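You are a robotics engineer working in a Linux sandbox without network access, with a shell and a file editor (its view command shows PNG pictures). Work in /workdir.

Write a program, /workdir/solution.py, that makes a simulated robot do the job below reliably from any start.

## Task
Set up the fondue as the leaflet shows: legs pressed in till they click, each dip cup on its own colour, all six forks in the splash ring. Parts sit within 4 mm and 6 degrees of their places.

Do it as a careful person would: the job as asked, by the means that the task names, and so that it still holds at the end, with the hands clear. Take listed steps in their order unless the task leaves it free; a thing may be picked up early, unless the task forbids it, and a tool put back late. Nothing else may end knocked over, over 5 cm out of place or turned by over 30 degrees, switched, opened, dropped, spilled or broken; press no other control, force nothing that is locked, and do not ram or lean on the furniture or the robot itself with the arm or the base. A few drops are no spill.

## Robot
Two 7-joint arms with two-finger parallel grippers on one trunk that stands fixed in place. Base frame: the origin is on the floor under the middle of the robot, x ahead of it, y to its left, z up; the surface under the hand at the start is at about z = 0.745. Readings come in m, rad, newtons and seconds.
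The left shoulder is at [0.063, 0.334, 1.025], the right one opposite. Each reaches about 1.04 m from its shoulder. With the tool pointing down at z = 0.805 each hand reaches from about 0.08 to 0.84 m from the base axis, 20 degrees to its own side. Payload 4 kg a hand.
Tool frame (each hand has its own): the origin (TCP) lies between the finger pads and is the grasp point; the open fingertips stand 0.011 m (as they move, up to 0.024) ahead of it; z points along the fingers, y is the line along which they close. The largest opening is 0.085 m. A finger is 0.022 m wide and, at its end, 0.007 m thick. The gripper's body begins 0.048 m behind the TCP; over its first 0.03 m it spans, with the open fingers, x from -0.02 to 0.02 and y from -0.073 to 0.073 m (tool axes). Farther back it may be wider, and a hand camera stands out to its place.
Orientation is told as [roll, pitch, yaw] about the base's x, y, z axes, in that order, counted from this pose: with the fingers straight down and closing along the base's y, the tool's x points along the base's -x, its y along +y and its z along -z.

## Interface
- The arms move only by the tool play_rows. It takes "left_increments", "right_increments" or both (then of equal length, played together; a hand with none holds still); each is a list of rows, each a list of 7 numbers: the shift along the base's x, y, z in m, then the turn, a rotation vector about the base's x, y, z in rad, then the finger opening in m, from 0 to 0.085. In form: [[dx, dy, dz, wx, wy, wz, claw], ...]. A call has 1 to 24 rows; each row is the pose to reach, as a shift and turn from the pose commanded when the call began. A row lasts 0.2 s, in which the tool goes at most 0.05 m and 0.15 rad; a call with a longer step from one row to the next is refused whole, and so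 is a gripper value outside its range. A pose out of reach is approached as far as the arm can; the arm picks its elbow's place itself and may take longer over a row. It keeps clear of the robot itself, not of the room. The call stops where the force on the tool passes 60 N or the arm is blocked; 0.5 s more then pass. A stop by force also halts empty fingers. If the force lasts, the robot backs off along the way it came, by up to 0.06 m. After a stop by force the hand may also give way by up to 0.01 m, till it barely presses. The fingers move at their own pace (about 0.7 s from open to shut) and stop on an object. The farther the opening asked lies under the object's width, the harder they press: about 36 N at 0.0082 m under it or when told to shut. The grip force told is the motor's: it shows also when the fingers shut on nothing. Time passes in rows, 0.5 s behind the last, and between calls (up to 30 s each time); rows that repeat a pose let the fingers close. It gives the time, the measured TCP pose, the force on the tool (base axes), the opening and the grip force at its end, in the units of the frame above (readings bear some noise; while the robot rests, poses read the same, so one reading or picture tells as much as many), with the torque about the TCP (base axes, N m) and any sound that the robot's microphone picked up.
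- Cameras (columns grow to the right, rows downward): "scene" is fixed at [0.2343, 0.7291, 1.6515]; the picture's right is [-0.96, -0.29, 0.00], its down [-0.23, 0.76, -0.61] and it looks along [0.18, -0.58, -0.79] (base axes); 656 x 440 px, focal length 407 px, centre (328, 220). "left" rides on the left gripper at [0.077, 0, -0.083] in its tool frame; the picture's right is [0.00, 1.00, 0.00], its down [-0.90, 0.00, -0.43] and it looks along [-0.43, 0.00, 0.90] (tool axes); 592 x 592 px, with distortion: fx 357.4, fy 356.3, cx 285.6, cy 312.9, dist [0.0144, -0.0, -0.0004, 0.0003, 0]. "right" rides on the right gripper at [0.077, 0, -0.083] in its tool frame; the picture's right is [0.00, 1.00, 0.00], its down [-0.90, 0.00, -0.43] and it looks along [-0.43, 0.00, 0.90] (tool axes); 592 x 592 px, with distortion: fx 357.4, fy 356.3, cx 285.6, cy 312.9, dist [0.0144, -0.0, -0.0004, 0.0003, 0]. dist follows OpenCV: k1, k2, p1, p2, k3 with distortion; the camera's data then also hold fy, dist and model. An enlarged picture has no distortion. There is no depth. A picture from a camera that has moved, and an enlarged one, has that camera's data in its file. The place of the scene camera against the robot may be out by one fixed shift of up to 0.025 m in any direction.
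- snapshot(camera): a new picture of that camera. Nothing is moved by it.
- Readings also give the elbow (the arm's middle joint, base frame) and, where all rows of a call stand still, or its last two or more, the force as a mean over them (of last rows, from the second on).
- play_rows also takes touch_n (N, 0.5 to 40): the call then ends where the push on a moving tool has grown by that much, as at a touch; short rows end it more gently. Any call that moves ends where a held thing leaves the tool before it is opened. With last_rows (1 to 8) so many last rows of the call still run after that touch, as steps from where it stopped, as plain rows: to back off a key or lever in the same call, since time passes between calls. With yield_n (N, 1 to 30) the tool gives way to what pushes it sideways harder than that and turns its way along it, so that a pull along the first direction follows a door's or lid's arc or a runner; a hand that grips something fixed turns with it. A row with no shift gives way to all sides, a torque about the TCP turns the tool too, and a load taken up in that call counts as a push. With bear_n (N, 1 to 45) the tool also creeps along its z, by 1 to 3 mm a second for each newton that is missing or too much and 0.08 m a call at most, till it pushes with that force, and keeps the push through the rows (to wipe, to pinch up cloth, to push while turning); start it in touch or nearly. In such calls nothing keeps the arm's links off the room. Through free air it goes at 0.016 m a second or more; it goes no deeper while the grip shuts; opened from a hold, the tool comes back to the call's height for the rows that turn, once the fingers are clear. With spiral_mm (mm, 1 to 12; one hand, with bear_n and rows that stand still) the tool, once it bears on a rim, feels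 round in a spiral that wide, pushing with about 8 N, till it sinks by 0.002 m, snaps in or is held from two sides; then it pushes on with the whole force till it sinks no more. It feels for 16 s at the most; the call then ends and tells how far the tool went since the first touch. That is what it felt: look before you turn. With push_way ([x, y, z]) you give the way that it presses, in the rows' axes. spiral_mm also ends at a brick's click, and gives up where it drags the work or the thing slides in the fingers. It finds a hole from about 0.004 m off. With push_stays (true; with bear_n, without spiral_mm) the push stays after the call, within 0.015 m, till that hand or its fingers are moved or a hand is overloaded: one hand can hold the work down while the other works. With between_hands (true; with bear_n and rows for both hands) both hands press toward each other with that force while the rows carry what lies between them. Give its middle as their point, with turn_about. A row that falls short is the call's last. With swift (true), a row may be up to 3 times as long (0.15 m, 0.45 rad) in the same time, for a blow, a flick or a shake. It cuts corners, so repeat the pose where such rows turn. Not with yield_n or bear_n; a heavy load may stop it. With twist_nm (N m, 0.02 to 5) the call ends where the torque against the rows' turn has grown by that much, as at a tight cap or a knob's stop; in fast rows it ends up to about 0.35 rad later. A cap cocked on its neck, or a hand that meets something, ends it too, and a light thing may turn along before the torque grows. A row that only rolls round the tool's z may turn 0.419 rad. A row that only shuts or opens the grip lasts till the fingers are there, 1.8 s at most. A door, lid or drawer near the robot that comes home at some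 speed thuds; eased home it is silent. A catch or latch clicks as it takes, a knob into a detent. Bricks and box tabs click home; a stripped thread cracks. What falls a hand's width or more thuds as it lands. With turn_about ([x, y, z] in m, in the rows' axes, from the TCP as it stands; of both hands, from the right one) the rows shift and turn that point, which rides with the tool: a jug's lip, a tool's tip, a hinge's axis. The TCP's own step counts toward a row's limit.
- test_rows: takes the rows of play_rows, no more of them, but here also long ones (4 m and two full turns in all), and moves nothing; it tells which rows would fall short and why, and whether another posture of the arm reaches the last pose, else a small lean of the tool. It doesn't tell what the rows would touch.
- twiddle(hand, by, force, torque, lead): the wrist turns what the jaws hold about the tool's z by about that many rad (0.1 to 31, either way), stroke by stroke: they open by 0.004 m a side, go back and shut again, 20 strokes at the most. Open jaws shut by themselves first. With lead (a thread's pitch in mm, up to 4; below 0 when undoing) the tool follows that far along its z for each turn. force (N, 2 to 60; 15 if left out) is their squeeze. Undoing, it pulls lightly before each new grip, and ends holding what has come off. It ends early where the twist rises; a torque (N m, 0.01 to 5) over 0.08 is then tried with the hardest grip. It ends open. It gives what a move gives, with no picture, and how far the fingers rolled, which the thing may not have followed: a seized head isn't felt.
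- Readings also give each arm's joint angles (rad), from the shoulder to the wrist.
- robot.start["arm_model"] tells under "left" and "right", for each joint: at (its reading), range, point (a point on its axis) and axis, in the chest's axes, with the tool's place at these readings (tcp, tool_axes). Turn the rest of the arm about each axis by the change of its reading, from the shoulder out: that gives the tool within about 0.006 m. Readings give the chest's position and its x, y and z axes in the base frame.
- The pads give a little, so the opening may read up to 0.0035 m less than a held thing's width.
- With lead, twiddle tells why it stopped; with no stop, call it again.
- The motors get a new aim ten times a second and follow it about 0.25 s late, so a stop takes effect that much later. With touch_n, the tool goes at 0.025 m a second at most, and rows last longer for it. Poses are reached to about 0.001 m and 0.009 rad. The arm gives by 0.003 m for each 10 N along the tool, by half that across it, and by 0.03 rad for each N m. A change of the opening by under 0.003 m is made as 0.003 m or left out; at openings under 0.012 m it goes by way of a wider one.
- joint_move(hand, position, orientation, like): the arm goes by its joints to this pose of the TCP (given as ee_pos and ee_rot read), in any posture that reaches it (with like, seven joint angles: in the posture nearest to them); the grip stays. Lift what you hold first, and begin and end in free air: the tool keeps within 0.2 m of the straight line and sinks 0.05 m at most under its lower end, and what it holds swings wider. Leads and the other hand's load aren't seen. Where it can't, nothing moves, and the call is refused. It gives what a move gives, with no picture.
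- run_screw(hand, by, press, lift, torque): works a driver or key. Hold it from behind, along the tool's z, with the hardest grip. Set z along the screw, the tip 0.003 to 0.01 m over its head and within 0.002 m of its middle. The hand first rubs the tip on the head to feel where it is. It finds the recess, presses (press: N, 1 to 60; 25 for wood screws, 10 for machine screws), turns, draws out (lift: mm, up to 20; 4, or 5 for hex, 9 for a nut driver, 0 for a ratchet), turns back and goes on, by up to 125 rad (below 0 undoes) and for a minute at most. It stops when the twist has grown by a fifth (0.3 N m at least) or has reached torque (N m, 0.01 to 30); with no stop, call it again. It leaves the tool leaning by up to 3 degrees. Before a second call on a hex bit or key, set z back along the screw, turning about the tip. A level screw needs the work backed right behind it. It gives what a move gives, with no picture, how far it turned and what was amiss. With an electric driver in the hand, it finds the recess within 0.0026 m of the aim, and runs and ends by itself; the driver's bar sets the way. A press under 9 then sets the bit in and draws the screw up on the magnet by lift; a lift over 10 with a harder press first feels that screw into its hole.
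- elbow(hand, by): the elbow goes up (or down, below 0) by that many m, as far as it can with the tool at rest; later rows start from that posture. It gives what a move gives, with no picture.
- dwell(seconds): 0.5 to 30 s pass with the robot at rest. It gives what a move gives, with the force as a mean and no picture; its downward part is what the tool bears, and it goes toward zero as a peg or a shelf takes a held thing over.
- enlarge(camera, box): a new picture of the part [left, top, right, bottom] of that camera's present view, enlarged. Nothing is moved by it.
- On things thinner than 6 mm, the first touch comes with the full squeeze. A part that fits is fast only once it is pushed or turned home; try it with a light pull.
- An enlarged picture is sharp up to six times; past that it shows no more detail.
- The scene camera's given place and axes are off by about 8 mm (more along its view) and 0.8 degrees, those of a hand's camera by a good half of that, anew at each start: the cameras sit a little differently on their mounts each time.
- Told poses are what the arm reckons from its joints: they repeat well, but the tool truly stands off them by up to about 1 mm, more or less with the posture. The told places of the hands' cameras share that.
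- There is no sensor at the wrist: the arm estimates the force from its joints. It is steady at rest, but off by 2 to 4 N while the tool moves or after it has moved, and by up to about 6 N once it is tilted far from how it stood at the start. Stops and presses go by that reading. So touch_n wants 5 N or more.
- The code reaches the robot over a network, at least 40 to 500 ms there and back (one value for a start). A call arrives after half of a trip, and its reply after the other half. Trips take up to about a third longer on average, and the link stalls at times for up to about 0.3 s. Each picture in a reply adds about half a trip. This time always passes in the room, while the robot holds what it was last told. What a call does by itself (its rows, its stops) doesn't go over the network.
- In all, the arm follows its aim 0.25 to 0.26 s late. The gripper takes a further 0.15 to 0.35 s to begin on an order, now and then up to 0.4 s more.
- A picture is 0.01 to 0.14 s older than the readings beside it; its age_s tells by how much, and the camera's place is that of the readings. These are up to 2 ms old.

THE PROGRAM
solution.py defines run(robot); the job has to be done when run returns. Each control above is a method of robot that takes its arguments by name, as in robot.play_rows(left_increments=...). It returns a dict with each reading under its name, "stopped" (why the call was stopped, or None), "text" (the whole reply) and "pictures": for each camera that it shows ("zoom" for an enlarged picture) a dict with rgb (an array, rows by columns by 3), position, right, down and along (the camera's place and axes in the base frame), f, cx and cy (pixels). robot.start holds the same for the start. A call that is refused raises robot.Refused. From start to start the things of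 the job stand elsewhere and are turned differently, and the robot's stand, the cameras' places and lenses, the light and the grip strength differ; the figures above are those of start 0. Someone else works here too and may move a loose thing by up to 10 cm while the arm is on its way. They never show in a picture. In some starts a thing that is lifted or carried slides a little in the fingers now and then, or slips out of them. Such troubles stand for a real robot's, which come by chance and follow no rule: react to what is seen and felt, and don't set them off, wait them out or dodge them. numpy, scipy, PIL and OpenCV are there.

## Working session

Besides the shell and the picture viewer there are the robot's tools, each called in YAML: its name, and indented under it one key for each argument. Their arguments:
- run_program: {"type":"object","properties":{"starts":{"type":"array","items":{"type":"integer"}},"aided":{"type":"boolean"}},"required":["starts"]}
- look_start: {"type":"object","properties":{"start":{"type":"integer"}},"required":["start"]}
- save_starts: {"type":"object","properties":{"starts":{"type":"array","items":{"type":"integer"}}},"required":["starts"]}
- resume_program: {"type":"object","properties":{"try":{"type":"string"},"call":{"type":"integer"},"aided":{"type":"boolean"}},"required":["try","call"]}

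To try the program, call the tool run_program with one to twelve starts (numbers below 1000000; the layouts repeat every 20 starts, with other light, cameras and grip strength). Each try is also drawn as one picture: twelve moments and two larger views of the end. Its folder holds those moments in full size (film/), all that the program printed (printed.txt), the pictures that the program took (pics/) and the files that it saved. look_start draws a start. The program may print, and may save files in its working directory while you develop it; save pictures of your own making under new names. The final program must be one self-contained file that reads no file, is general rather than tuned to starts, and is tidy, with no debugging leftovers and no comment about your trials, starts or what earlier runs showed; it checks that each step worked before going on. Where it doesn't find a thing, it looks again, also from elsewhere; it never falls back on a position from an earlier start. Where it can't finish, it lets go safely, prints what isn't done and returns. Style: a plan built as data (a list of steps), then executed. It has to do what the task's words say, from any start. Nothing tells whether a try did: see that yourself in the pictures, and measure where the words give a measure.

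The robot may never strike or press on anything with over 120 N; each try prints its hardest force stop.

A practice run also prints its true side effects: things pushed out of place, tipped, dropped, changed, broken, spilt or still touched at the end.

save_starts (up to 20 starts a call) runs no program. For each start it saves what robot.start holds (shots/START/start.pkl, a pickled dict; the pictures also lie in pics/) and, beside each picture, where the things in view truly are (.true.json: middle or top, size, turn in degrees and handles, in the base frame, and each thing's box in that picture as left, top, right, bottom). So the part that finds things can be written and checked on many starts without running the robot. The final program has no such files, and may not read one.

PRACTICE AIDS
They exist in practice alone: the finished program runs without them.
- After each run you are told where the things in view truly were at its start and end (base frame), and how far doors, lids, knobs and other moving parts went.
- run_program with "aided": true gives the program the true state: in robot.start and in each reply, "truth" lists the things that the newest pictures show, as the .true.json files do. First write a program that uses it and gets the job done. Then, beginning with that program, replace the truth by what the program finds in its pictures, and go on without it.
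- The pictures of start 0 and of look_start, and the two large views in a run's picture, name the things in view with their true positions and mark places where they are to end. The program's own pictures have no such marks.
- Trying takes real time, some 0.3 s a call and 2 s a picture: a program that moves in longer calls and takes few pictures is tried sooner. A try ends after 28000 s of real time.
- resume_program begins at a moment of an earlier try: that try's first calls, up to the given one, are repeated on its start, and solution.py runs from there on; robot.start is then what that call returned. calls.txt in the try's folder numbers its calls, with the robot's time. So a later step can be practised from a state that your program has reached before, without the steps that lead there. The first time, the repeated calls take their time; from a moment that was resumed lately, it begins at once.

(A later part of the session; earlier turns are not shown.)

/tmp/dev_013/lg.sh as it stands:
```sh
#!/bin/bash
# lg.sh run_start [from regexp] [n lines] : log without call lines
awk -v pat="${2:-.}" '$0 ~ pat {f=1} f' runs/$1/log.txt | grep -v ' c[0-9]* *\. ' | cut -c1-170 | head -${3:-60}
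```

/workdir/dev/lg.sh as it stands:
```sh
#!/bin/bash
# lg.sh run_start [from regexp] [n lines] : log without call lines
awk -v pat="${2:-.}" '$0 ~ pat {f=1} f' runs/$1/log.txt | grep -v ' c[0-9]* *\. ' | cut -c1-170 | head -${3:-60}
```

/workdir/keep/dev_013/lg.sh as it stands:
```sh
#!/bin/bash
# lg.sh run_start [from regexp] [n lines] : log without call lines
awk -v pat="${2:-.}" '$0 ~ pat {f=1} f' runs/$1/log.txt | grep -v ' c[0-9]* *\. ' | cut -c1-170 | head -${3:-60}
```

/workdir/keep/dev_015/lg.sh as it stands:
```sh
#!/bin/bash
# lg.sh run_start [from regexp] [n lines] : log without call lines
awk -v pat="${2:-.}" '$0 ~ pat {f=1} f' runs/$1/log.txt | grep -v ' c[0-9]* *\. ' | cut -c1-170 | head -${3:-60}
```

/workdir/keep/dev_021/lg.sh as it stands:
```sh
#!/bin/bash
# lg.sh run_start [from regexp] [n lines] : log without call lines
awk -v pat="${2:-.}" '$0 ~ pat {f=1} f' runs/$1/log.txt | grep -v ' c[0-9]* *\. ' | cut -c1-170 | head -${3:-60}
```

```bash
cd /workdir && cat dev/p5b_stray.py dev/debug.py dev/slips.py dev/build.sh dev/fallsim.py dev/plansim.py
```

```text
# ---------------------------------------------------------------- finding a part that has fallen

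# The search for its pose narrows in rounds: slack (mm), poses kept, tries round each.
SEARCH_ROUNDS = ((3, 320, 80), (2.5, 80, 80), (2, 24, 150), (1.5, 12, 250), (1, 8, 400), (0.7, 4, 500))


def painted(view, sort, wood):
    """A mask of the pixels that have the colour of this sort of part, given points on the bare wood."""
    kind, colour = sort
    bare = view.colours(wood)
    if not len(bare):
        return np.zeros_like(view.clear)
    red, green, blue = np.moveaxis(np.log((view.image.clip(0) + 4) / (np.median(bare, 0) + 4)), 2, 0)
    tints = {**TINTS, "wood": (0, 0)}
    nearest = np.argmin([np.hypot(red - green - a, blue - green - b) for a, b in tints.values()], 0)
    named = {name: nearest == index for index, name in enumerate(tints)}
    black = (named["wood"] | named["white"]) & (green < -0.75)
    return view.clear * (black if kind.dark else named[colour or "white"] & ~black)


def coloured_places(views, sort, box, count):
    """The points over the box (x0, x1, y0, y1) where the views agree on a lump of the part's colour and size."""
    step, size = 4 * MM, min(sort[0].core, 0.02)
    grid = np.moveaxis(np.mgrid[box[0]:box[1]:step, box[2]:box[3]:step, TABLE - step:TABLE + 0.125:step], 0, -1)
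    seen, hits = np.zeros((2, *grid.shape[:3]), np.float32)
    for view in views:
        mask = painted(view, sort, grid[::5, ::5, 1])
        for level in range(2, grid.shape[2]):
            pixels = view.project(grid[:, :, level])
            seen[:, :, level] += view.sample(view.clear, pixels)
            hits[:, :, level] += view.sample(mask, pixels)
    solid = (hits / (seen + 0.7)) ** 3
    score = gaussian_filter(solid, 0.6 * size / step) - gaussian_filter(solid, 1.5 * size / step)
    peaks = np.flatnonzero(score == maximum_filter(score, 15))
    return list(grid.reshape(-1, 3)[peaks[np.argsort(-score.ravel()[peaks])[:count]]])


def tipped(kind, middle, yaw, tilt):
    """The part's pose with its middle at that point, tilted toward the yaw."""
    return upright(*middle, yaw) @ frame(axes=turn((0, tilt, 0))) @ inverse(kind.middle)


def lowest(kind, poses):
    """The height of the part's lowest point."""
    slant = np.hypot(poses[..., 0, 2], poses[..., 1, 2])
    levels = [z * poses[..., 2, 2] - radius * slant for _, _, z, radius, _ in kind.all_round.circles]
    return poses[..., 2, 3] + MM * np.min(levels, 0)


def evidence(views, masks, kind, poses, slack):
    """How much speaks for each pose: edges where the part has them, and its colour in between."""
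    _, _, radius, bottom, top = kind.bulk[0]
    levels = np.linspace(bottom + 4, top - 4, 5)
    body = MM * np.array([(x, y, z) for z in levels for x, y in around(4, 0.7 * radius, z)])
    body = body @ poses[:, :3, :3].transpose(0, 2, 1) + poses[:, None, :3, 3]
    total = np.zeros(len(poses))
    for view, mask in zip(views, masks):
        score, share = view.match(kind.all_round, poses, slack, 0.35)
        pixels = view.project(body)
        coloured = view.sample(mask, pixels) - 0.6 * view.sample(view.clear, pixels)
        total += score - 0.25 * share + 0.4 * coloured.mean(1)
    return total


def contrast(views, masks, kind, pose):
    """How much more of the part's colour lies within its outline than just round it."""
    margin = 0.15 * kind.core / MM
    total = seen = 0.0
    for view, mask in zip(views, masks):
        outer, inner = (view.hull(carry(pose, kind.blocks(extra)[0])) for extra in (margin + 5, -margin))
        zones = cv2.fillConvexPoly(cv2.fillConvexPoly(np.zeros_like(mask), outer, 1), inner, 2) * view.clear
        share = min(1, (zones == 2).sum() / max(cv2.contourArea(inner), 1))
        if share > 0.1 and (zones == 1).any():
            total += share * (mask[zones == 2].mean() - mask[zones == 1].mean())
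            seen += share
    return max(total, 0) / max(seen, 1.5)


def however_it_lies(views, sort, place):
    """The part of this sort in the pose that best explains what the views show round a place."""
    kind, colour = sort
    nearby = place + 0.03 * np.array([*np.eye(3), *-np.eye(3)])
    views = [view for view in views if view.shows(view.project(nearby)).any()]
    masks = [painted(view, sort, wood_round(place)) for view in views]
    middle, lever = kind.middle, max(kind.core, np.ptp(kind.bulk[0][3:]) / 2 * MM)
    end_over_end = middle @ frame(axes=turn((np.pi, 0, 0))) @ inverse(middle)
    random = np.random.default_rng(0)
    poses = np.array([tipped(kind, place, yaw * DEG, tilt * DEG)
                      for tilt in (0, 30, 60, 83, 90, 120, 150, 180) for yaw in range(0, 360, 9)])
    for number, (slack, keep, count) in enumerate(SEARCH_ROUNDS):
        if number == 3:
            poses = np.vstack([poses[:keep // 2], poses[:keep // 2] @ end_over_end])
        spread = slack * MM * (1 if number else 2.5) * np.array([1, 1, np.sqrt(lever / kind.core)])
        jolts = np.tile(np.eye(4), (count, 1, 1))
        jolts[1:, :3, :3] = turn(random.normal(0, 0.6 * slack * MM / lever, (count - 1, 3)))
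        jolts[1:, :3, 3] = random.normal(0, spread, (count - 1, 3))
        tries = poses[:keep, None] @ middle @ jolts @ inverse(middle)
        tries[..., 2, 3] += np.maximum(0, TABLE - lowest(kind, tries))
        scores = evidence(views, masks, kind, tries.reshape(-1, 4, 4), slack * MM).reshape(keep, count)
        poses = tries[np.arange(keep), scores.argmax(1)][np.argsort(-scores.max(1))]
    pose, support = fit(views, kind.all_round, poses[0], (2 * MM, 2 * MM, 2 * MM, 0.05, 0.05, 1e-5), poses[0] @ middle)
    pose = tipped(kind, (pose @ middle)[:3, 3], np.arctan2(pose[1, 2], pose[0, 2]), tilt_of(pose))
    return Thing(kind, pose, colour, np.sqrt(support * contrast(views, masks, kind, pose)))

# ================================================================ development hooks
import pickle as _pk, time as _time, os as _os
np.set_printoptions(suppress=True, precision=1, linewidth=250)
_LOG = []; _J = []; _N = [0]; _FITS = []; _CALLS = [0]
def _log(*a):
    if not _LOG: _LOG.append(open('log.txt', 'w', buffering=1))
    print(f"{_J[0].readings['time']:6.1f} c{_CALLS[0]}" if _J else '', *a, file=_LOG[0])
def _p(pose): return f"{pose[:3,3]*1e3} yaw {yaw_of(pose)/DEG:.1f} tilt {tilt_of(pose)/DEG:.1f}"
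_KN = {v: k for k, v in list(globals().items()) if isinstance(v, Kind)}
class _Robot:
    def __init__(s, r): s._r = r; s.start = r.start; s.Refused = r.Refused
    def __getattr__(s, name):
        def f(**kw):
            _CALLS[0] += 1
            try: r = getattr(s._r, name)(**kw)
            except s._r.Refused as e: _log('   REFUSED', name, e); raise
            if name in ('snapshot', 'enlarge'): return r
            h = kw.get('hand') or ('left' if 'left_increments' in kw else 'right')
            extra = [l[:150] for l in r['text'].split('\n') if l and not l.startswith(('hardest', 'stops so', 'left_', 'right_', 'chest', 'time', 'left joints', 'right joints'))]
            opts = {k: v for k, v in kw.items() if k.endswith(('_n', '_mm'))}
            _log('     .', name[:5], h[0], opts or '', np.array(r[h + '_ee_pos']) * 1e3, 'F', r[h + '_contact_force'], 'w', round(r[h + '_gripper_width'] * 1e3, 1), 'q3', r[h + '_joint angles'][2], 'q7', r[h + '_joint angles'][6], extra or '')
            return r
        return f
def _wrap(owner, name, after):
    f = owner[name] if isinstance(owner, dict) else getattr(owner, name)
    def g(*a, **k):
        _FITS.clear(); t = _time.process_time()
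        r = f(*a, **k)
        after(r, _time.process_time() - t, *a, **k); _FITS.clear()
        return r
    if isinstance(owner, dict): owner[name] = g
    else: setattr(owner, name, g)
_fit = fit
def fit(views, shape, pose, *a, **k):
    r = _fit(views, shape, pose, *a, **k); _FITS.append((views, shape, *r)); return r
_view_init = View.__init__
def _vi(v, picture, tool, mount, opening):
    _view_init(v, picture, tool, mount, opening); _N[0] += 1; v.n = _N[0]
    _os.makedirs('v', exist_ok=True)
    _pk.dump((dict(picture, rgb=cv2.imencode('.jpg', picture['rgb'], [cv2.IMWRITE_JPEG_QUALITY, 97, cv2.IMWRITE_JPEG_SAMPLING_FACTOR, cv2.IMWRITE_JPEG_SAMPLING_FACTOR_444])[1]), tool, mount, opening), open(f'v{v.n:03d}.pkl', 'wb'))
View.__init__ = _vi
def _draw(tag, fits):
    ims = {}
    for views, shape, pose, sup in fits:
        for v in views[:4]:
            if v.n not in ims:
                im = np.clip(255 * (np.clip(v.image, 0, 255) / 255) ** .7, 0, 255); im[v.clear < 1] *= (1, .88, 1.); ims[v.n] = np.ascontiguousarray(im.astype(np.uint8)[:, :, ::-1])
            U = v.project(shape.outline(carry(inverse(pose), v.camera[:3, 3]))[0][0], pose)
            for u in U[v.shows(U)]: cv2.circle(ims[v.n], tuple((u * 16).astype(int)), 16, (0, 255, 0), -1, cv2.LINE_AA, 4)
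    for n, im in ims.items(): cv2.imwrite(f'o{n:03d}_{tag}.jpg', im[::-1, ::-1])
    return list(ims)
def _sup(): return ' '.join(f'{f[3]:.2f}' for f in _FITS)
_locate = locate; _QUIET = [0]
def locate(views, kind, pose, span, twist=0.0):
    r = _locate(views, kind, pose, span, twist)
    if len(views) == 1 and span > 3.5 * MM and not _QUIET[0]:
        _log('   locate', _KN[kind], 'sure %.2f' % r[1], 'd', (r[0][:3, 3] - pose[:3, 3]) * 1e3, 'dyaw %.1f' % (wrap(yaw_of(r[0]) - yaw_of(pose)) / DEG), _p(r[0]), _draw('loc', _FITS[-1:]))
    return r
_wrap(globals(), 'calibrate', lambda r, t, *a: _log('cal', _p(r[1]), [1e3 * x for x in difference(inverse(CAMERA) @ r[0], np.eye(4))], _sup()))
_wrap(Job, 'calibrated_views', lambda r, t, s, arm: _log('error', arm.error * 1e3))
_wrap(globals(), 'find_leaflet', lambda r, t, *a: _log('leaflet', _p(r), _sup(), '%.1fs' % t))
def _t(x): return f"{_KN[x.kind][:3]}{x.colour[:1]}({x.pose[0,3]*1e3:.0f},{x.pose[1,3]*1e3:.0f} s{x.sureness:.2f}{' FALLEN' if x.fallen else ''})"
_wrap(Job, 'find_standing', lambda r, t, s, v: _log('STOCK %.1fs' % t, v[0].n, v[-1].n, 'new:', *map(_t, r), '| old:', *[_t(x) for x in s.room.loose if x not in r]))
def _mv(m):
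    a, b = m.thing.pose @ m.grasp.pose, m.goal @ m.grasp.pose
    return f"{m.arm.name} cost {m.cost:.1f} lean {np.arccos(min(1,-a[2,2]))/DEG:.0f}->{np.arccos(min(1,-b[2,2]))/DEG:.0f} w {m.grasp.width*1e3:.0f} {'seat' if m.to_seat else 'OPEN'} {_p(m.goal)}"
_wrap(Job, 'choose', lambda r, t, s, step, things: _log('STEP', step.name, '%.1fs' % t, _p(r.thing.pose), _mv(r)))
_wrap(globals(), 'however_it_lies', lambda r, t, v, sort, place: _log('   lies', len(v), 'views', v[0].n, '%.1fs' % t, place * 1e3, '->', r.middle * 1e3, 'yaw %.0f tilt %.1f sure %.2f' % (yaw_of(r.pose) / DEG, tilt_of(r.pose) / DEG, r.sureness), _draw('lies', _FITS[-1:]) if len(v) < 5 else ''))
_ml = Job.measure_load
def _measure_load(s, arm, view):
    _FITS.clear(); before = s.load.pose; r = _ml(s, arm, view); d = s.load.pose @ inverse(before)
    c = np.array([0, 0, fingertip(arm.width) - np.ptp(s.load.kind.grip) / 2 * MM])
    _log('   load', _sup(), 'slid', (carry(d, c) - c) * 1e3, 'turned deg', difference(d, np.eye(4))[1] / DEG, 'foot', (s.load.pose[:3, 3] - before[:3, 3]) * 1e3, _draw('load', _FITS))
    return r
Job.measure_load = _measure_load
_wrap(Job, 'measure_host', lambda r, t, s, step, view: _log('   host', _sup(), _p(s.room.placed[step.host].pose), _draw('host', _FITS) if step.kind is FORK else ''))
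_lg = Job.let_go
def _let_go(s, arm, *a):
    _log('   let go at', _p(arm.pose @ s.load.pose), 'level %.1f' % (((arm.pose @ s.load.pose)[2, 3] - TABLE) * 1e3)); return _lg(s, arm, *a)
Job.let_go = _let_go
_in = Job.measure
def _measure(s, views, thing, *twist):
    _QUIET[0] = 1; _FITS.clear(); before = thing.pose; r = _in(s, views, thing, *twist); _QUIET[0] = 0; k = thing.kind
    st = [t for t in PLAN if t.sort == thing.sort and t.host in s.room.placed]
    seat = s.room.seat_near(st[0], thing.pose) if st else None
    near = seat is not None and gap(seat, thing.pose) < .02
    if near or not r or len(views) == 1:
        ref = seat if near else before
        _log('   inspect' if len(views) == 1 else '   INSPECT4' if len(views) < 5 else '     review', _KN[k], thing.colour, r, 'sure %.2f' % thing.sureness, 'off', carry(thing.pose - ref, (0, 0, k.top / 2)) * 1e3, 'dyaw %.1f' % (wrap(yaw_of(thing.pose) - yaw_of(ref), 2 * np.pi / k.folds) / DEG) if k.folds else '', 'tilt %.1f' % (tilt_of(thing.pose) / DEG), _draw('insp', _FITS[-1:]) if len(views) < 5 else '')
    _FITS.clear()
    return r
Job.measure = _measure
_ji = Job.__init__
def _init(s, robot): _ji(s, robot); _J[:] = [s]
Job.__init__ = _init
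_print = print
def print(*a, **k):
    if 'file' not in k: _log('PRINT', *a)
    _print(*a, **k)
_run = run
def run(robot):
    try: _run(_Robot(robot))
    except Exception:
        import traceback; _log(traceback.format_exc()); raise
    import resource; _log('peak MB', resource.getrusage(resource.RUSAGE_SELF).ru_maxrss // 1000, 'cpu', round(_time.process_time()))

# ================================================================ development: forced slips
_SLIP = {'at': None, 'seen': set(), 'rng': None}
_CHANCE = {BURNER: .5, REGULATOR: .5, LEG: .5, CUP: .3, POT_RING: .5, POT: .4, SPLASH_RING: .5, FORK: .35}
_take = Job.take
def _take2(s, move):
    if _SLIP['rng'] is None: _SLIP['rng'] = np.random.default_rng(int(abs(s.arms[0].robot.start['left_ee_pos'][0]) * 1e6) + _SEED)
    rng = _SLIP['rng']; n = len(s.room.placed)
    _SLIP['at'] = None
    _SLIP['arm'] = n not in _SLIP['seen'] and rng.random() < _CHANCE[move.thing.kind]
    _SLIP['seen'].add(n)
    return _take(s, move)
Job.take = _take2
_getattr = _Robot.__getattr__
def _slipping(s, name):
    f = _getattr(s, name)
    if name not in ('play_rows', 'joint_move'): return f
    def g(**kw):
        job = _J[0]
        if job.load and _SLIP.get('arm'):
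            _SLIP['arm'] = False; _SLIP['at'] = job.readings['time'] + _SLIP['rng'].uniform(1, 4.5)
        if not job.load or _SLIP['at'] is None: return f(**kw)
        arm = job.busy; key = arm.name + '_increments'; left = _SLIP['at'] - job.readings['time'] - .6
        if name == 'joint_move':
            way = unit(np.array(kw['position']) - arm.aim[:3, 3]); n = int(np.clip(left / .2, 0, 5)) + 3
            rows = [[*(way * .025 * (i + 1)), 0, 0, 0, 0.] for i in range(n)]; first = n - 3
        else:
            rows = kw[key]; first = int(max(0, left / .2))
            if first >= len(rows) + 2 or 'touch_n' in kw: return f(**kw)
            rows = [list(r) for r in rows + [rows[-1]] * 5][:max(len(rows), first + 3)][:24]
        for r in rows[first:]: r[6] = arm.width + .004
        _SLIP['at'] = None; _log('FORCED SLIP', name, first, len(rows))
        _getattr(s, 'play_rows')(**{key: np.array(rows).tolist()})
        return _getattr(s, 'play_rows')(**{key: [[0, 0, 0, 0, 0, 0, 0.]]})
    return g
_Robot.__getattr__ = _slipping
_acc = Job.accomplish
def _acc2(s, step):
    try: _acc(s, step)
    except Failed as e:
        if step.kind not in (CUP, FORK): raise
        print('GAVE UP', e); s.room.placed[step.name] = Thing(step.kind, s.room.free_seats(step)[0], step.colour)
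Job.accomplish = _acc2
Job.review = lambda s, plan: s.look_over()
#!/bin/bash
# build.sh [final]
cd /workdir
cat $(LC_ALL=C ls dev/p[1-9]*.py) > solution.py
[ "$1" = final ] || cat dev/debug.py >> solution.py
python3 -c "exec(open('solution.py').read())"
"""Offline: can the planner bring back parts that lie anywhere near where they were taken?"""
import sys,copy as _c
exec(open('dev/plansim.py').read().replace("if __name__=='__main__':","if 0:"))
def fall(room,thing,rng):
    k=thing.kind; obs=room.obstacles(but=thing)
    for _ in range(200):
        p=thing.pose[:2,3]+rng.normal(0,.07,2)
        tilt=k.lies_at if k.holder or (k is not REGULATOR and rng.random()<.6) else 180
        pose=tipped(k,(*p,0),rng.uniform(0,2*np.pi),tilt*DEG); pose=raised(pose,TABLE-lowest(k,pose))
        t=Thing(k,pose,thing.colour); pts=np.vstack([np.linspace(b[::2],b[1::2],8).reshape(-1,3) for b in t.blocks()])
        if room.clearance(pts,obs)>0 and pts[:,0].min()>room.table[0]+.04: return t,room.clearance(pts*(1,1,0)+(0,0,TABLE),obs)
    return None,0
res=Counter()
for s in map(int,sys.argv[2:]):
    rng=np.random.default_rng(s); job=fake(s); room=job.room=world(s); out=[]; t0=time.time()
    for a in job.arms: a.aim=job.rest_pose(a)
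    for step in PLAN:
        things=[t for t in room.loose if t.sort==step.sort]
        if not things: room.placed[step.name]=Thing(step.kind,room.free_seats(step)[0]); continue
        if step.kind.all_round and any(w in step.name for w in sys.argv[1].split(',')):
            keep=(list(room.loose),dict(room.placed),[a.aim for a in job.arms],job.busy)
            thing=job.choose(step,things).thing; t,c=fall(room,thing,rng); room.loose.remove(thing); room.loose.append(t); o=[]; t1=time.time()
            try:
                for _ in range(4):
                    move=job.choose(step,[t]); t=carry_out(job,move); o.append(tag(move))
                    if move.to_seat: break
                else: raise Failed('loops')
                res[step.name[:3] if step.kind is not CUP else 'cup','ok']+=1
                out.append(step.name[:2]+':'+'+'.join(o)+'[%.0fs]'%(time.time()-t1))
            except Failed as e:
                res[step.name[:3] if step.kind is not CUP else 'cup','FAIL']+=1; job.load=None
                out.append(f'\n    FAIL {step.name} {o} {e} at {t.middle*1e3} tilt {tilt_of(t.pose)/DEG:.0f} yaw {yaw_of(t.pose)/DEG:.0f} clear {c*1e3:.0f} board {room.board.pose[:2,3]*1e3} [{time.time()-t1:.0f}s]\n   ')
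            room.loose,room.placed,aims,job.busy=keep
            for a,aim in zip(job.arms,aims): a.aim=aim
        do_step(job,step,[])
    print(s,'%.0fs'%(time.time()-t0),*out,flush=True)
print(sorted(res.items()))
"""Offline: plan and route the whole job on the true layouts, with a robot that does as told."""
import pickle,time,json,sys,glob
for f in sorted(glob.glob('dev/p[1-9]*.py')): exec(open(f).read())
np.set_printoptions(suppress=True,precision=2,linewidth=200)
KN={'burner cup':BURNER,'flame regulator':REGULATOR,'pot ring':POT_RING,'fondue pot':POT,'splash ring':SPLASH_RING,'fondue fork':FORK}
def world(s,rng=None):
    T={}
    for f in glob.glob(f'shots/{s}/pics/*.true.json'):
        for t in json.load(open(f))['things']: T[t['name'],tuple(t['centre'])]=t
    T=list(T.values()); b=[t for t in T if t['name']=='fondue board'][0]
    room=Room(upright(*b['centre'][:2],TABLE,b['yaw']*DEG)); x,y=b['centre'][:2]
    room.seat_colours=dict(zip(CUP_SEATS,TINTS))
    for t in T:
        k=CUP if 'dip cup' in t['name'] else KN.get(t['name'])
        if k:
            p=upright(*t['centre'][:2],TABLE+k.level*MM,t['yaw']*DEG)@upright(-.04 if k is POT else 0,-.0125 if k is POT_RING else 0,0)
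            room.loose.append(Thing(k,p,t['name'].split()[0] if k is CUP else ''))
    for i in range(3): room.loose.append(Thing(LEG,upright(x+.13+.05*i,y+.235,TABLE+.004)))
    room.leaflet=upright(max([x+.275]+[t.pose[0,3]+.04 for t in room.loose if t.kind is CUP and abs(t.pose[1,3]-y)<.2]),y+.02,TABLE)
    room.note_holders()
    return room
def fake(s):
    class R: start=pickle.load(open(f'shots/{s}/start.pkl','rb'))
    job=Job(R)
    for a in job.arms:
        def go(goal,*r,a=a,**k):
            if a.ease(goal)<-.12: print('   !!reach',a.name,goal[:3,3],a.posture(goal))
            a.aim=goal; return True
        a.move=a.swing=go
        a.grip=lambda o,a=a: job.readings.update({a.name+'_gripper_width':min(o,WIDEST)})
    job.check_hold=lambda arm:None
    return job
def carry_out(job,move):
    room=job.room; thing,arm,grasp=move.thing,move.arm,move.grasp; k=thing.kind
    job.travel(arm,raised(thing.pose@grasp.pose,look_height(k)),grasp.opening); arm.grip(grasp.width); arm.move(raised(thing.pose@grasp.pose,lift_height(thing)))
    room.loose.remove(thing); job.load=Thing(k,inverse(grasp.pose)); job.move=move
    job.travel(arm,raised(move.goal,hover_height(k))@grasp.pose); job.load=None; arm.grip(grasp.opening); arm.move(raised(move.goal@grasp.pose,look_height(k)))
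    t=Thing(k,move.goal,thing.colour); room.loose.append(t); return t
def tag(move):
    a,b=move.thing.pose@move.grasp.pose,move.goal@move.grasp.pose
    return f"{move.arm.name[0]}{np.arccos(min(1,-a[2,2]))/DEG:.0f}"+(f">{np.arccos(min(1,-b[2,2]))/DEG:.0f}" if move.thing.fallen else '')+('' if move.to_seat else 'OPEN')+(f"({move.cost:.0f})" if move.cost>4 else '')
def do_step(job,step,out):
    room=job.room
    for _ in range(4):
        move=job.choose(step,[t for t in room.loose if t.sort==step.sort]); t=carry_out(job,move)
        out.append(f"{step.name[:2]}:"+tag(move))
        if move.to_seat: return room.settle(step,t)
    raise Failed('loops')
if __name__=='__main__':
  for s in map(int,sys.argv[1:]):
    job=fake(s); room=job.room=world(s); out=[]; t0=time.time()
    for a in job.arms: a.aim=job.rest_pose(a)
    for step in PLAN:
        try:
            if not any(t.sort==step.sort for t in room.loose): out.append(step.name+' unseen'); room.placed[step.name]=Thing(step.kind,room.free_seats(step)[0]); continue
            do_step(job,step,out)
        except Failed as e:
            out.append(f'[{step.name} FAILED {e} load={bool(job.load)}]'); job.load=None; room.placed[step.name]=Thing(step.kind,room.free_seats(step)[0])
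    print(s,'%.0fs'%(time.time()-t0),*out,flush=True)
```

```bash
cd /workdir; for s in 4 7 13; do echo == $s; dev/lg.sh 022_start$s 'lies|STEP fork|PRINT' 40 | cut -c1-230; done
```

```text
== 4
 108.2 c45    let go at [459.9  99.9 753.4] yaw -41.4 tilt 0.1 level 8.4
 111.1 c48    inspect BURNER  True sure 0.89 off [0.4 0.2 0.5]  tilt 0.5 [28]
 111.1 c48 STEP flame regulator 0.1s [451.6 325.2 745. ] yaw -1.7 tilt 0.0 left cost 0.0 lean 0->0 w 28 seat [460.   99.5 780. ] yaw -26.2 tilt 0.0
 117.2 c53    locate REGULATOR sure 0.85 d [ 0.3 -0.2  0. ] dyaw 0.0 [451.9 325.  745. ] yaw -1.7 tilt 0.0 [29]
 128.1 c60    load 0.67 0.51 slid [ 0.6  0.3 -0.6] turned deg [ 0.1  0.5 -0. ] foot [ 0.8  0.3 -0.6] [30]
 128.1 c60    host 0.93 0.94 0.61 [459.6  99.7 753.5] yaw -41.4 tilt 0.5 
 132.1 c62    let go at [459.6 100.2 780.7] yaw -26.1 tilt 0.2 level 35.7
 135.0 c65    inspect REGULATOR  True sure 0.87 off [0.3 0.5 0.1] dyaw 0.5 tilt 0.4 [31]
 135.0 c65 STEP leg 1 0.2s [644.6 313.2 749. ] yaw -0.0 tilt 0.0 left cost 0.1 lean 0->0 w 14 seat [425.8  31.1 753. ] yaw -26.2 tilt 0.0
 140.2 c69    locate LEG sure 0.78 d [-0.1  0.4  0. ] dyaw -0.0 [644.5 313.6 749. ] yaw -0.0 tilt 0.0 [32]
 152.1 c76    load 0.74 0.72 slid [ 0.8 -0.2 -1. ] turned deg [-0.2 -0.1  0. ] foot [ 0.7  0.  -1. ] [33, 34]
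 152.1 c76    host 0.93 0.93 [459.9  99.2 745. ] yaw -86.1 tilt 0.0 
 157.4 c81    load 0.73 0.73 slid [ 0.5 -0.  -0.6] turned deg [-0.  -0.2  0. ] foot [ 0.3  0.  -0.6] [35, 36]
 157.4 c81    host 0.95 0.95 [459.5  99.6 745. ] yaw -86.2 tilt 0.0 
 164.4 c84    let go at [425.9  31.5 755.7] yaw -26.1 tilt 0.2 level 10.7
 167.7 c87    inspect LEG  True sure 0.78 off [ 0.7 -0.1  0.4]  tilt 0.0 [37]
 167.7 c87 STEP leg 2 0.1s [594.9 318.4 749. ] yaw -0.0 tilt 0.0 left cost 0.1 lean 0->0 w 14 seat [417.2 162.7 753. ] yaw -11.2 tilt 0.0
 170.8 c89    locate LEG sure 0.76 d [0.1 0.2 0. ] dyaw -0.0 [595.  318.5 749. ] yaw -0.0 tilt 0.0 [38]
 181.9 c96    load 0.79 0.78 slid [ 0.7 -0.3 -0.8] turned deg [-0.6 -0.   0. ] foot [ 0.7  0.2 -0.8] [39, 40]
 181.9 c96    host 0.97 0.97 [460.1  99.2 745. ] yaw -86.1 tilt 0.0 
 189.0 c99    let go at [417.6 162.6 755.1] yaw -11.2 tilt 0.2 level 10.1
 192.0 c102    inspect LEG  True sure 0.77 off [0.  0.3 0.2]  tilt 0.2 [41]
 192.0 c102 STEP leg 3 0.1s [545.2 323.6 749. ] yaw -0.0 tilt 0.0 left cost 0.0 lean 0->0 w 14 seat [535.9 104.4 753. ] yaw -26.1 tilt 0.0
 194.5 c104    locate LEG sure 0.77 d [-0.2  0.4 -0. ] dyaw -0.0 [545. 324. 749.] yaw -0.0 tilt 0.0 [42]
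 205.6 c111    load 0.77 0.80 slid [ 0.9  0.3 -0.9] turned deg [-0.1 -0.2  0. ] foot [ 0.7  0.5 -0.9] [43, 44]
 205.6 c111    host 0.86 0.86 [460.1  99.6 745. ] yaw -86.1 tilt 0.0 
 210.6 c116    load 0.77 0.78 slid [ 0.1 -0.  -0.1] turned deg [-0.  0.  0.] foot [ 0.1  0.  -0.1] [45, 46]
 210.6 c116    host 0.99 0.99 [459.7  99.9 745. ] yaw -86.1 tilt 0.0 
 217.8 c119    let go at [535.6 105.  755.2] yaw -26.4 tilt 0.2 level 10.2
 221.0 c122    inspect LEG  True sure 0.78 off [0.5 0.  0.4]  tilt 0.2 [47]
 221.0 c122 STEP white dip cup 0.0s [ 657.4 -227.5  745. ] yaw 0.0 tilt 0.0 right cost 0.7 lean 0->0 w 53 seat [517.8 -18.5 753. ] yaw 168.9 tilt 0.0
 236.3 c127    locate CUP sure 0.96 d [-0.2 -0.3  0. ] dyaw -0.0 [ 657.2 -227.8  745. ] yaw -0.0 tilt 0.0 [48]
 255.1 c134    load 0.83 0.83 slid [-0.2  0.5 -0.2] turned deg [-0.1  0.  -0. ] foot [-0.2  0.6 -0.2] [49]
 255.1 c134    host 0.99 0.99 [460.5 100.  745. ] yaw -86.2 tilt 0.0 
 259.7 c136    let go at [518.7 -17.9 753.3] yaw 168.9 tilt 0.3 level 8.3
 262.4 c139    inspect CUP white True sure 0.97 off [0.2 0.2 0.3]  tilt 0.1 [50]
 262.4 c139 STEP blue dip cup 0.1s [654.5 -64.3 745. ] yaw 0.0 tilt 0.0 left cost 0.7 lean 10->10 w 53 seat [502.3 225.1 753. ] yaw 3.8 tilt 0.0
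 273.7 c145    locate CUP sure 0.92 d [-0.4 -0.   0. ] dyaw -0.0 [654.1 -64.3 745. ] yaw 0.0 tilt 0.0 [51]
 286.9 c152    load 0.92 0.92 slid [-0.1 -0.   0.1] turned deg [ 0.1 -0.2 -0. ] foot [-0.2 -0.1  0.1] [52]
 286.9 c152    host 0.96 0.95 [459.9  99.3 745. ] yaw -86.2 tilt 0.0 
== 7
 124.3 c45    let go at [482.8 -58.9 752.4] yaw -3.6 tilt 0.2 level 7.4
 127.4 c48    inspect BURNER  True sure 0.85 off [-0.7  0.1 -0.1]  tilt 0.5 [28]
 127.4 c48 STEP flame regulator 0.1s [450.9 165.  745. ] yaw -16.1 tilt 0.0 left cost 0.0 lean 0->0 w 28 seat [482.4 -58.9 780. ] yaw -33.6 tilt 0.0
 133.9 c53    locate REGULATOR sure 0.86 d [-0.3  0.1 -0. ] dyaw 0.1 [450.6 165.2 745. ] yaw -16.0 tilt 0.0 [29]
 145.5 c60    load 0.66 0.68 slid [ 0.2  0.5 -0.4] turned deg [-0.   0.3 -0.2] foot [ 0.3  0.5 -0.4] [30]
 145.5 c60    host 0.99 0.99 0.51 [482.1 -59.3 752.9] yaw -3.6 tilt 0.5 
 150.0 c62    let go at [482.6 -59.4 780.4] yaw -33.7 tilt 0.2 level 35.4
 152.9 c65    inspect REGULATOR  True sure 0.88 off [ 0.4 -0.4  0.1] dyaw 0.0 tilt 0.4 [31]
 152.9 c65 STEP leg 1 0.2s [535.  160.3 749. ] yaw 0.0 tilt 0.0 left cost 0.3 lean 0->0 w 14 seat [ 440.3 -122.2  753. ] yaw -18.6 tilt 0.0
 157.9 c69    locate LEG sure 0.78 d [-0.2  0.1  0. ] dyaw -0.0 [534.8 160.4 749. ] yaw 0.0 tilt 0.0 [32]
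 169.4 c76    load 0.75 0.75 slid [ 0.5  0.5 -0.6] turned deg [ 0.2 -0.1  0. ] foot [ 0.4  0.3 -0.6] [33, 34]
 169.4 c76    host 0.99 0.99 [482.3 -58.7 745. ] yaw -93.5 tilt 0.0 
 177.8 c79    let go at [ 440.2 -122.2  755. ] yaw -18.7 tilt 0.2 level 10.0
 182.2 c82    inspect LEG  True sure 0.79 off [0.2 0.2 0.5]  tilt 0.5 [35]
 182.2 c82 STEP leg 2 0.1s [635.1 160.3 749. ] yaw 0.0 tilt 0.0 left cost 0.0 lean 0->0 w 14 seat [448.5   9.3 753. ] yaw -18.5 tilt 0.0
 186.2 c85    locate LEG sure 0.82 d [-0.4  0.3  0. ] dyaw -0.0 [634.7 160.6 749. ] yaw 0.0 tilt 0.0 [36]
 198.3 c93    load 0.74 0.74 slid [ 0.5  0.2 -0.5] turned deg [ 0.2 -0.2  0. ] foot [ 0.3  0.  -0.5] [37, 38]
 198.3 c93    host 0.98 0.98 [481.7 -58.9 745. ] yaw -93.7 tilt 0.0 
 206.6 c96    let go at [448.2   9.1 754.7] yaw -18.6 tilt 0.1 level 9.7
 210.4 c99    inspect LEG  True sure 0.77 off [0.1 0.2 0.4]  tilt 0.2 [39]
 210.4 c99 STEP leg 3 0.1s [585.  160.3 749. ] yaw -0.0 tilt 0.0 left cost 0.0 lean 0->0 w 14 seat [557.5 -63.8 753. ] yaw -18.7 tilt 0.0
 213.7 c102    locate LEG sure 0.81 d [-0.4  0.3  0. ] dyaw -0.0 [584.6 160.5 749. ] yaw -0.0 tilt 0.0 [40]
 225.0 c109    load 0.72 0.75 slid [ 0.4  0.6 -0.5] turned deg [ 0.4 -0.1  0. ] foot [ 0.3  0.2 -0.5] [41, 42]
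 225.0 c109    host 0.97 0.97 [481.8 -58.6 745. ] yaw -93.6 tilt 0.0 
 233.0 c112    let go at [557.6 -63.5 754.9] yaw -18.6 tilt 0.2 level 9.9
 236.1 c115    inspect LEG  True sure 0.81 off [ 0.6 -0.1  0.2]  tilt 0.4 [43]
 236.1 c115 STEP white dip cup 0.0s [ 663.3 -311.6  745. ] yaw 0.0 tilt 0.0 right cost 0.1 lean 0->0 w 53 seat [ 524.1 -183.5  753. ] yaw 11.4 tilt 0.0
 246.0 c120    locate CUP sure 0.98 d [0.7 0.3 0. ] dyaw -0.0 [ 664.  -311.3  745. ] yaw -0.0 tilt 0.0 [44]
 257.6 c127    load 0.89 0.89 slid [-0.2  0.2 -0.2] turned deg [-0.2 -0.1 -0. ] foot [-0.3  0.3 -0.2] [45]
 257.6 c127    host 0.98 0.99 [482.7 -58.3 745. ] yaw -93.6 tilt 0.0 
 262.2 c129    let go at [ 525.2 -183.3  752.9] yaw 11.5 tilt 0.2 level 7.9
 265.1 c132    inspect CUP white True sure 0.98 off [-0.3 -0.   0.2]  tilt 0.0 [46]
 265.1 c132 STEP blue dip cup 0.1s [678.3  -0.7 745. ] yaw 0.0 tilt 0.0 right cost 0.3 lean 0->0 w 53 seat [540.2  60.4 753. ] yaw 11.4 tilt 0.0
 271.5 c136    locate CUP sure 0.94 d [ 0.1 -0.2  0. ] dyaw -0.0 [678.4  -0.9 745. ] yaw 0.0 tilt 0.0 [47]
 283.5 c143    load 0.93 0.92 slid [ 0.1  0.6 -0.3] turned deg [-0.2 -0.1 -0. ] foot [ 0.   0.7 -0.3] [48]
 283.5 c143    host 0.76 0.76 [482.6 -58.2 745. ] yaw -93.5 tilt 0.0 
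 288.3 c145    let go at [539.9  60.5 753. ] yaw 11.6 tilt 0.1 level 8.0
 291.0 c148    inspect CUP blue True sure 0.95 off [-0.2 -0.3  0.4]  tilt 0.1 [49]
 291.0 c148 STEP yellow dip cup 0.1s [742.7 177.9 745. ] yaw -0.0 tilt 0.0 left cost 1.7 lean 0->0 w 53 seat [ 425.2 -176.8  753. ] yaw -33.5 tilt 0.0
 303.2 c154    locate CUP sure 0.55 d [0.9 0.3 0. ] dyaw -0.0 [743.6 178.3 745. ] yaw -0.0 tilt 0.0 [50]
== 13
 103.9 c45    let go at [407.3 -54.6 752.2] yaw -25.1 tilt 0.2 level 7.2
 106.3 c48    inspect BURNER  True sure 0.82 off [-0.7  0.1  0.6]  tilt 0.5 [28]
 106.3 c48 STEP flame regulator 0.1s [388.9 167.6 745. ] yaw 12.1 tilt 0.0 left cost 0.1 lean 0->0 w 28 seat [406.6 -54.5 780. ] yaw -25.3 tilt 0.0
 112.4 c53    locate REGULATOR sure 0.86 d [ 0.8 -0.2  0. ] dyaw 0.0 [389.6 167.4 745. ] yaw 12.1 tilt 0.0 [29]
 121.7 c60    load 0.72 0.72 slid [ 0.2 -0.4 -0.6] turned deg [0.  0.5 1.2] foot [ 0.4 -0.4 -0.6] [30]
 121.7 c60    host 0.69 0.69 0.80 [407.7 -54.2 753.6] yaw -25.1 tilt 0.5 
 125.4 c62    let go at [407.7 -54.6 780.7] yaw -25.5 tilt 0.1 level 35.7
 127.9 c65    inspect REGULATOR  True sure 0.86 off [ 0.2 -0.2 -0.2] dyaw -0.6 tilt 0.4 [31]
 127.9 c65 STEP leg 1 0.2s [467.  197.5 749. ] yaw 0.0 tilt 0.0 left cost 0.3 lean 0->0 w 14 seat [ 375.4 -123.5  753. ] yaw -25.2 tilt 0.0
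 132.7 c69    locate LEG sure 0.77 d [ 0.5  0.4 -0. ] dyaw 0.0 [467.5 197.9 749. ] yaw 0.0 tilt 0.0 [32]
 143.6 c76    load 0.75 0.72 slid [ 0.3 -0.2 -0.9] turned deg [-0.4 -0.2  0. ] foot [ 0.1  0.1 -0.9] [33, 34]
 143.6 c76    host 0.85 0.85 [407.2 -54.9 745. ] yaw -85.2 tilt 0.0 
 150.2 c79    let go at [ 374.9 -123.7  755.2] yaw -25.1 tilt 0.0 level 10.2
 153.0 c82    inspect LEG  True sure 0.78 off [ 0.5  0.  -0. ]  tilt 0.1 [35]
 153.0 c82 STEP leg 2 0.1s [517.  194.3 749. ] yaw 0.0 tilt 0.0 left cost 0.0 lean 0->0 w 14 seat [482.9 -48.6 753. ] yaw -25.2 tilt 0.0
 155.9 c84    locate LEG sure 0.73 d [0.4 0.3 0. ] dyaw 0.0 [517.4 194.6 749. ] yaw 0.0 tilt 0.0 [36]
 166.2 c91    load 0.73 0.73 slid [ 0.9 -0.  -0.9] turned deg [-0.2 -0.3  0. ] foot [ 0.6  0.2 -0.9] [37, 38]
 166.2 c91    host 0.63 0.63 [407.5 -54.9 745. ] yaw -85.3 tilt 0.0 
 173.1 c94    let go at [483.1 -48.5 755.4] yaw -25.1 tilt 0.3 level 10.4
 176.0 c97    inspect LEG  True sure 0.80 off [ 0.3  0.3 -0. ]  tilt 0.1 [39]
 176.0 c97 STEP leg 3 0.1s [566.9 191.2 749. ] yaw 0.0 tilt 0.0 left cost 0.0 lean 0->0 w 14 seat [364.2   7.6 753. ] yaw -25.3 tilt 0.0
 178.3 c99    locate LEG sure 0.76 d [ 0.5  0.6 -0. ] dyaw 0.0 [567.3 191.8 749. ] yaw 0.0 tilt 0.0 [40]
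 188.9 c106    load 0.61 0.61 slid [ 0.6 -0.4 -0.9] turned deg [-0.2  1.8  0. ] foot [ 2.3 -0.2 -1. ] [41, 42]
 188.9 c106    host 0.97 0.97 [407.4 -54.6 745. ] yaw -85.2 tilt 0.0 
 193.2 c111    load 0.68 0.75 slid [ 0.  -0.   2.5] turned deg [-0.1 -1.4  0. ] foot [-1.2  0.   2.6] [43, 44]
 193.2 c111    host 0.95 0.95 [407.5 -54.4 745. ] yaw -85.2 tilt 0.0 
 199.7 c114    let go at [364.2   8.3 754.9] yaw -25.0 tilt 0.2 level 9.9
 202.5 c117    inspect LEG  True sure 0.78 off [-0.1 -0.3  0.2]  tilt 0.4 [45]
 202.5 c117 STEP white dip cup 0.0s [ 620.5 -303.2  745. ] yaw 0.0 tilt 0.0 right cost 0.8 lean 0->0 w 53 seat [ 467.6 -171.8  753. ] yaw 124.8 tilt 0.0
 216.7 c122    locate CUP sure 0.96 d [-0.1  0.1  0. ] dyaw -0.0 [ 620.3 -303.1  745. ] yaw -0.0 tilt 0.0 [46]
 232.6 c129    load 0.90 0.90 slid [ 0.   0.4 -0.2] turned deg [-0.2 -0.1 -0. ] foot [-0.   0.5 -0.2] [47]
 232.6 c129    host 1.00 1.00 [407.7 -54.6 745. ] yaw -85.4 tilt 0.0 
 236.8 c131    let go at [ 466.9 -172.   753.2] yaw 124.8 tilt 0.2 level 8.2
 239.3 c134    inspect CUP white True sure 0.98 off [-0.5  0.4  0.5]  tilt 0.1 [48]
 239.3 c134 STEP blue dip cup 0.0s [717.5 211.9 745. ] yaw 0.0 tilt 0.0 left cost 0.1 lean 0->0 w 53 seat [447.7  71.1 753. ] yaw -25.4 tilt 0.0
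 249.7 c140    locate CUP sure 0.94 d [ 0.1 -0.2  0. ] dyaw -0.0 [717.6 211.7 745. ] yaw -0.0 tilt 0.0 [49]
 261.4 c147    load 0.92 0.92 slid [ 0.1 -0.6 -0.5] turned deg [ 0.1  0.1 -0. ] foot [ 0.1 -0.7 -0.5] [50]
 261.4 c147    host 1.00 1.00 [407.7 -55.1 745. ] yaw -85.2 tilt 0.0 
 265.4 c149    let go at [447.6  70.5 753.2] yaw -25.3 tilt 0.1 level 8.2
 267.9 c152    inspect CUP blue True sure 0.94 off [ 0.2 -0.4  0.6]  tilt 0.3 [51]
```

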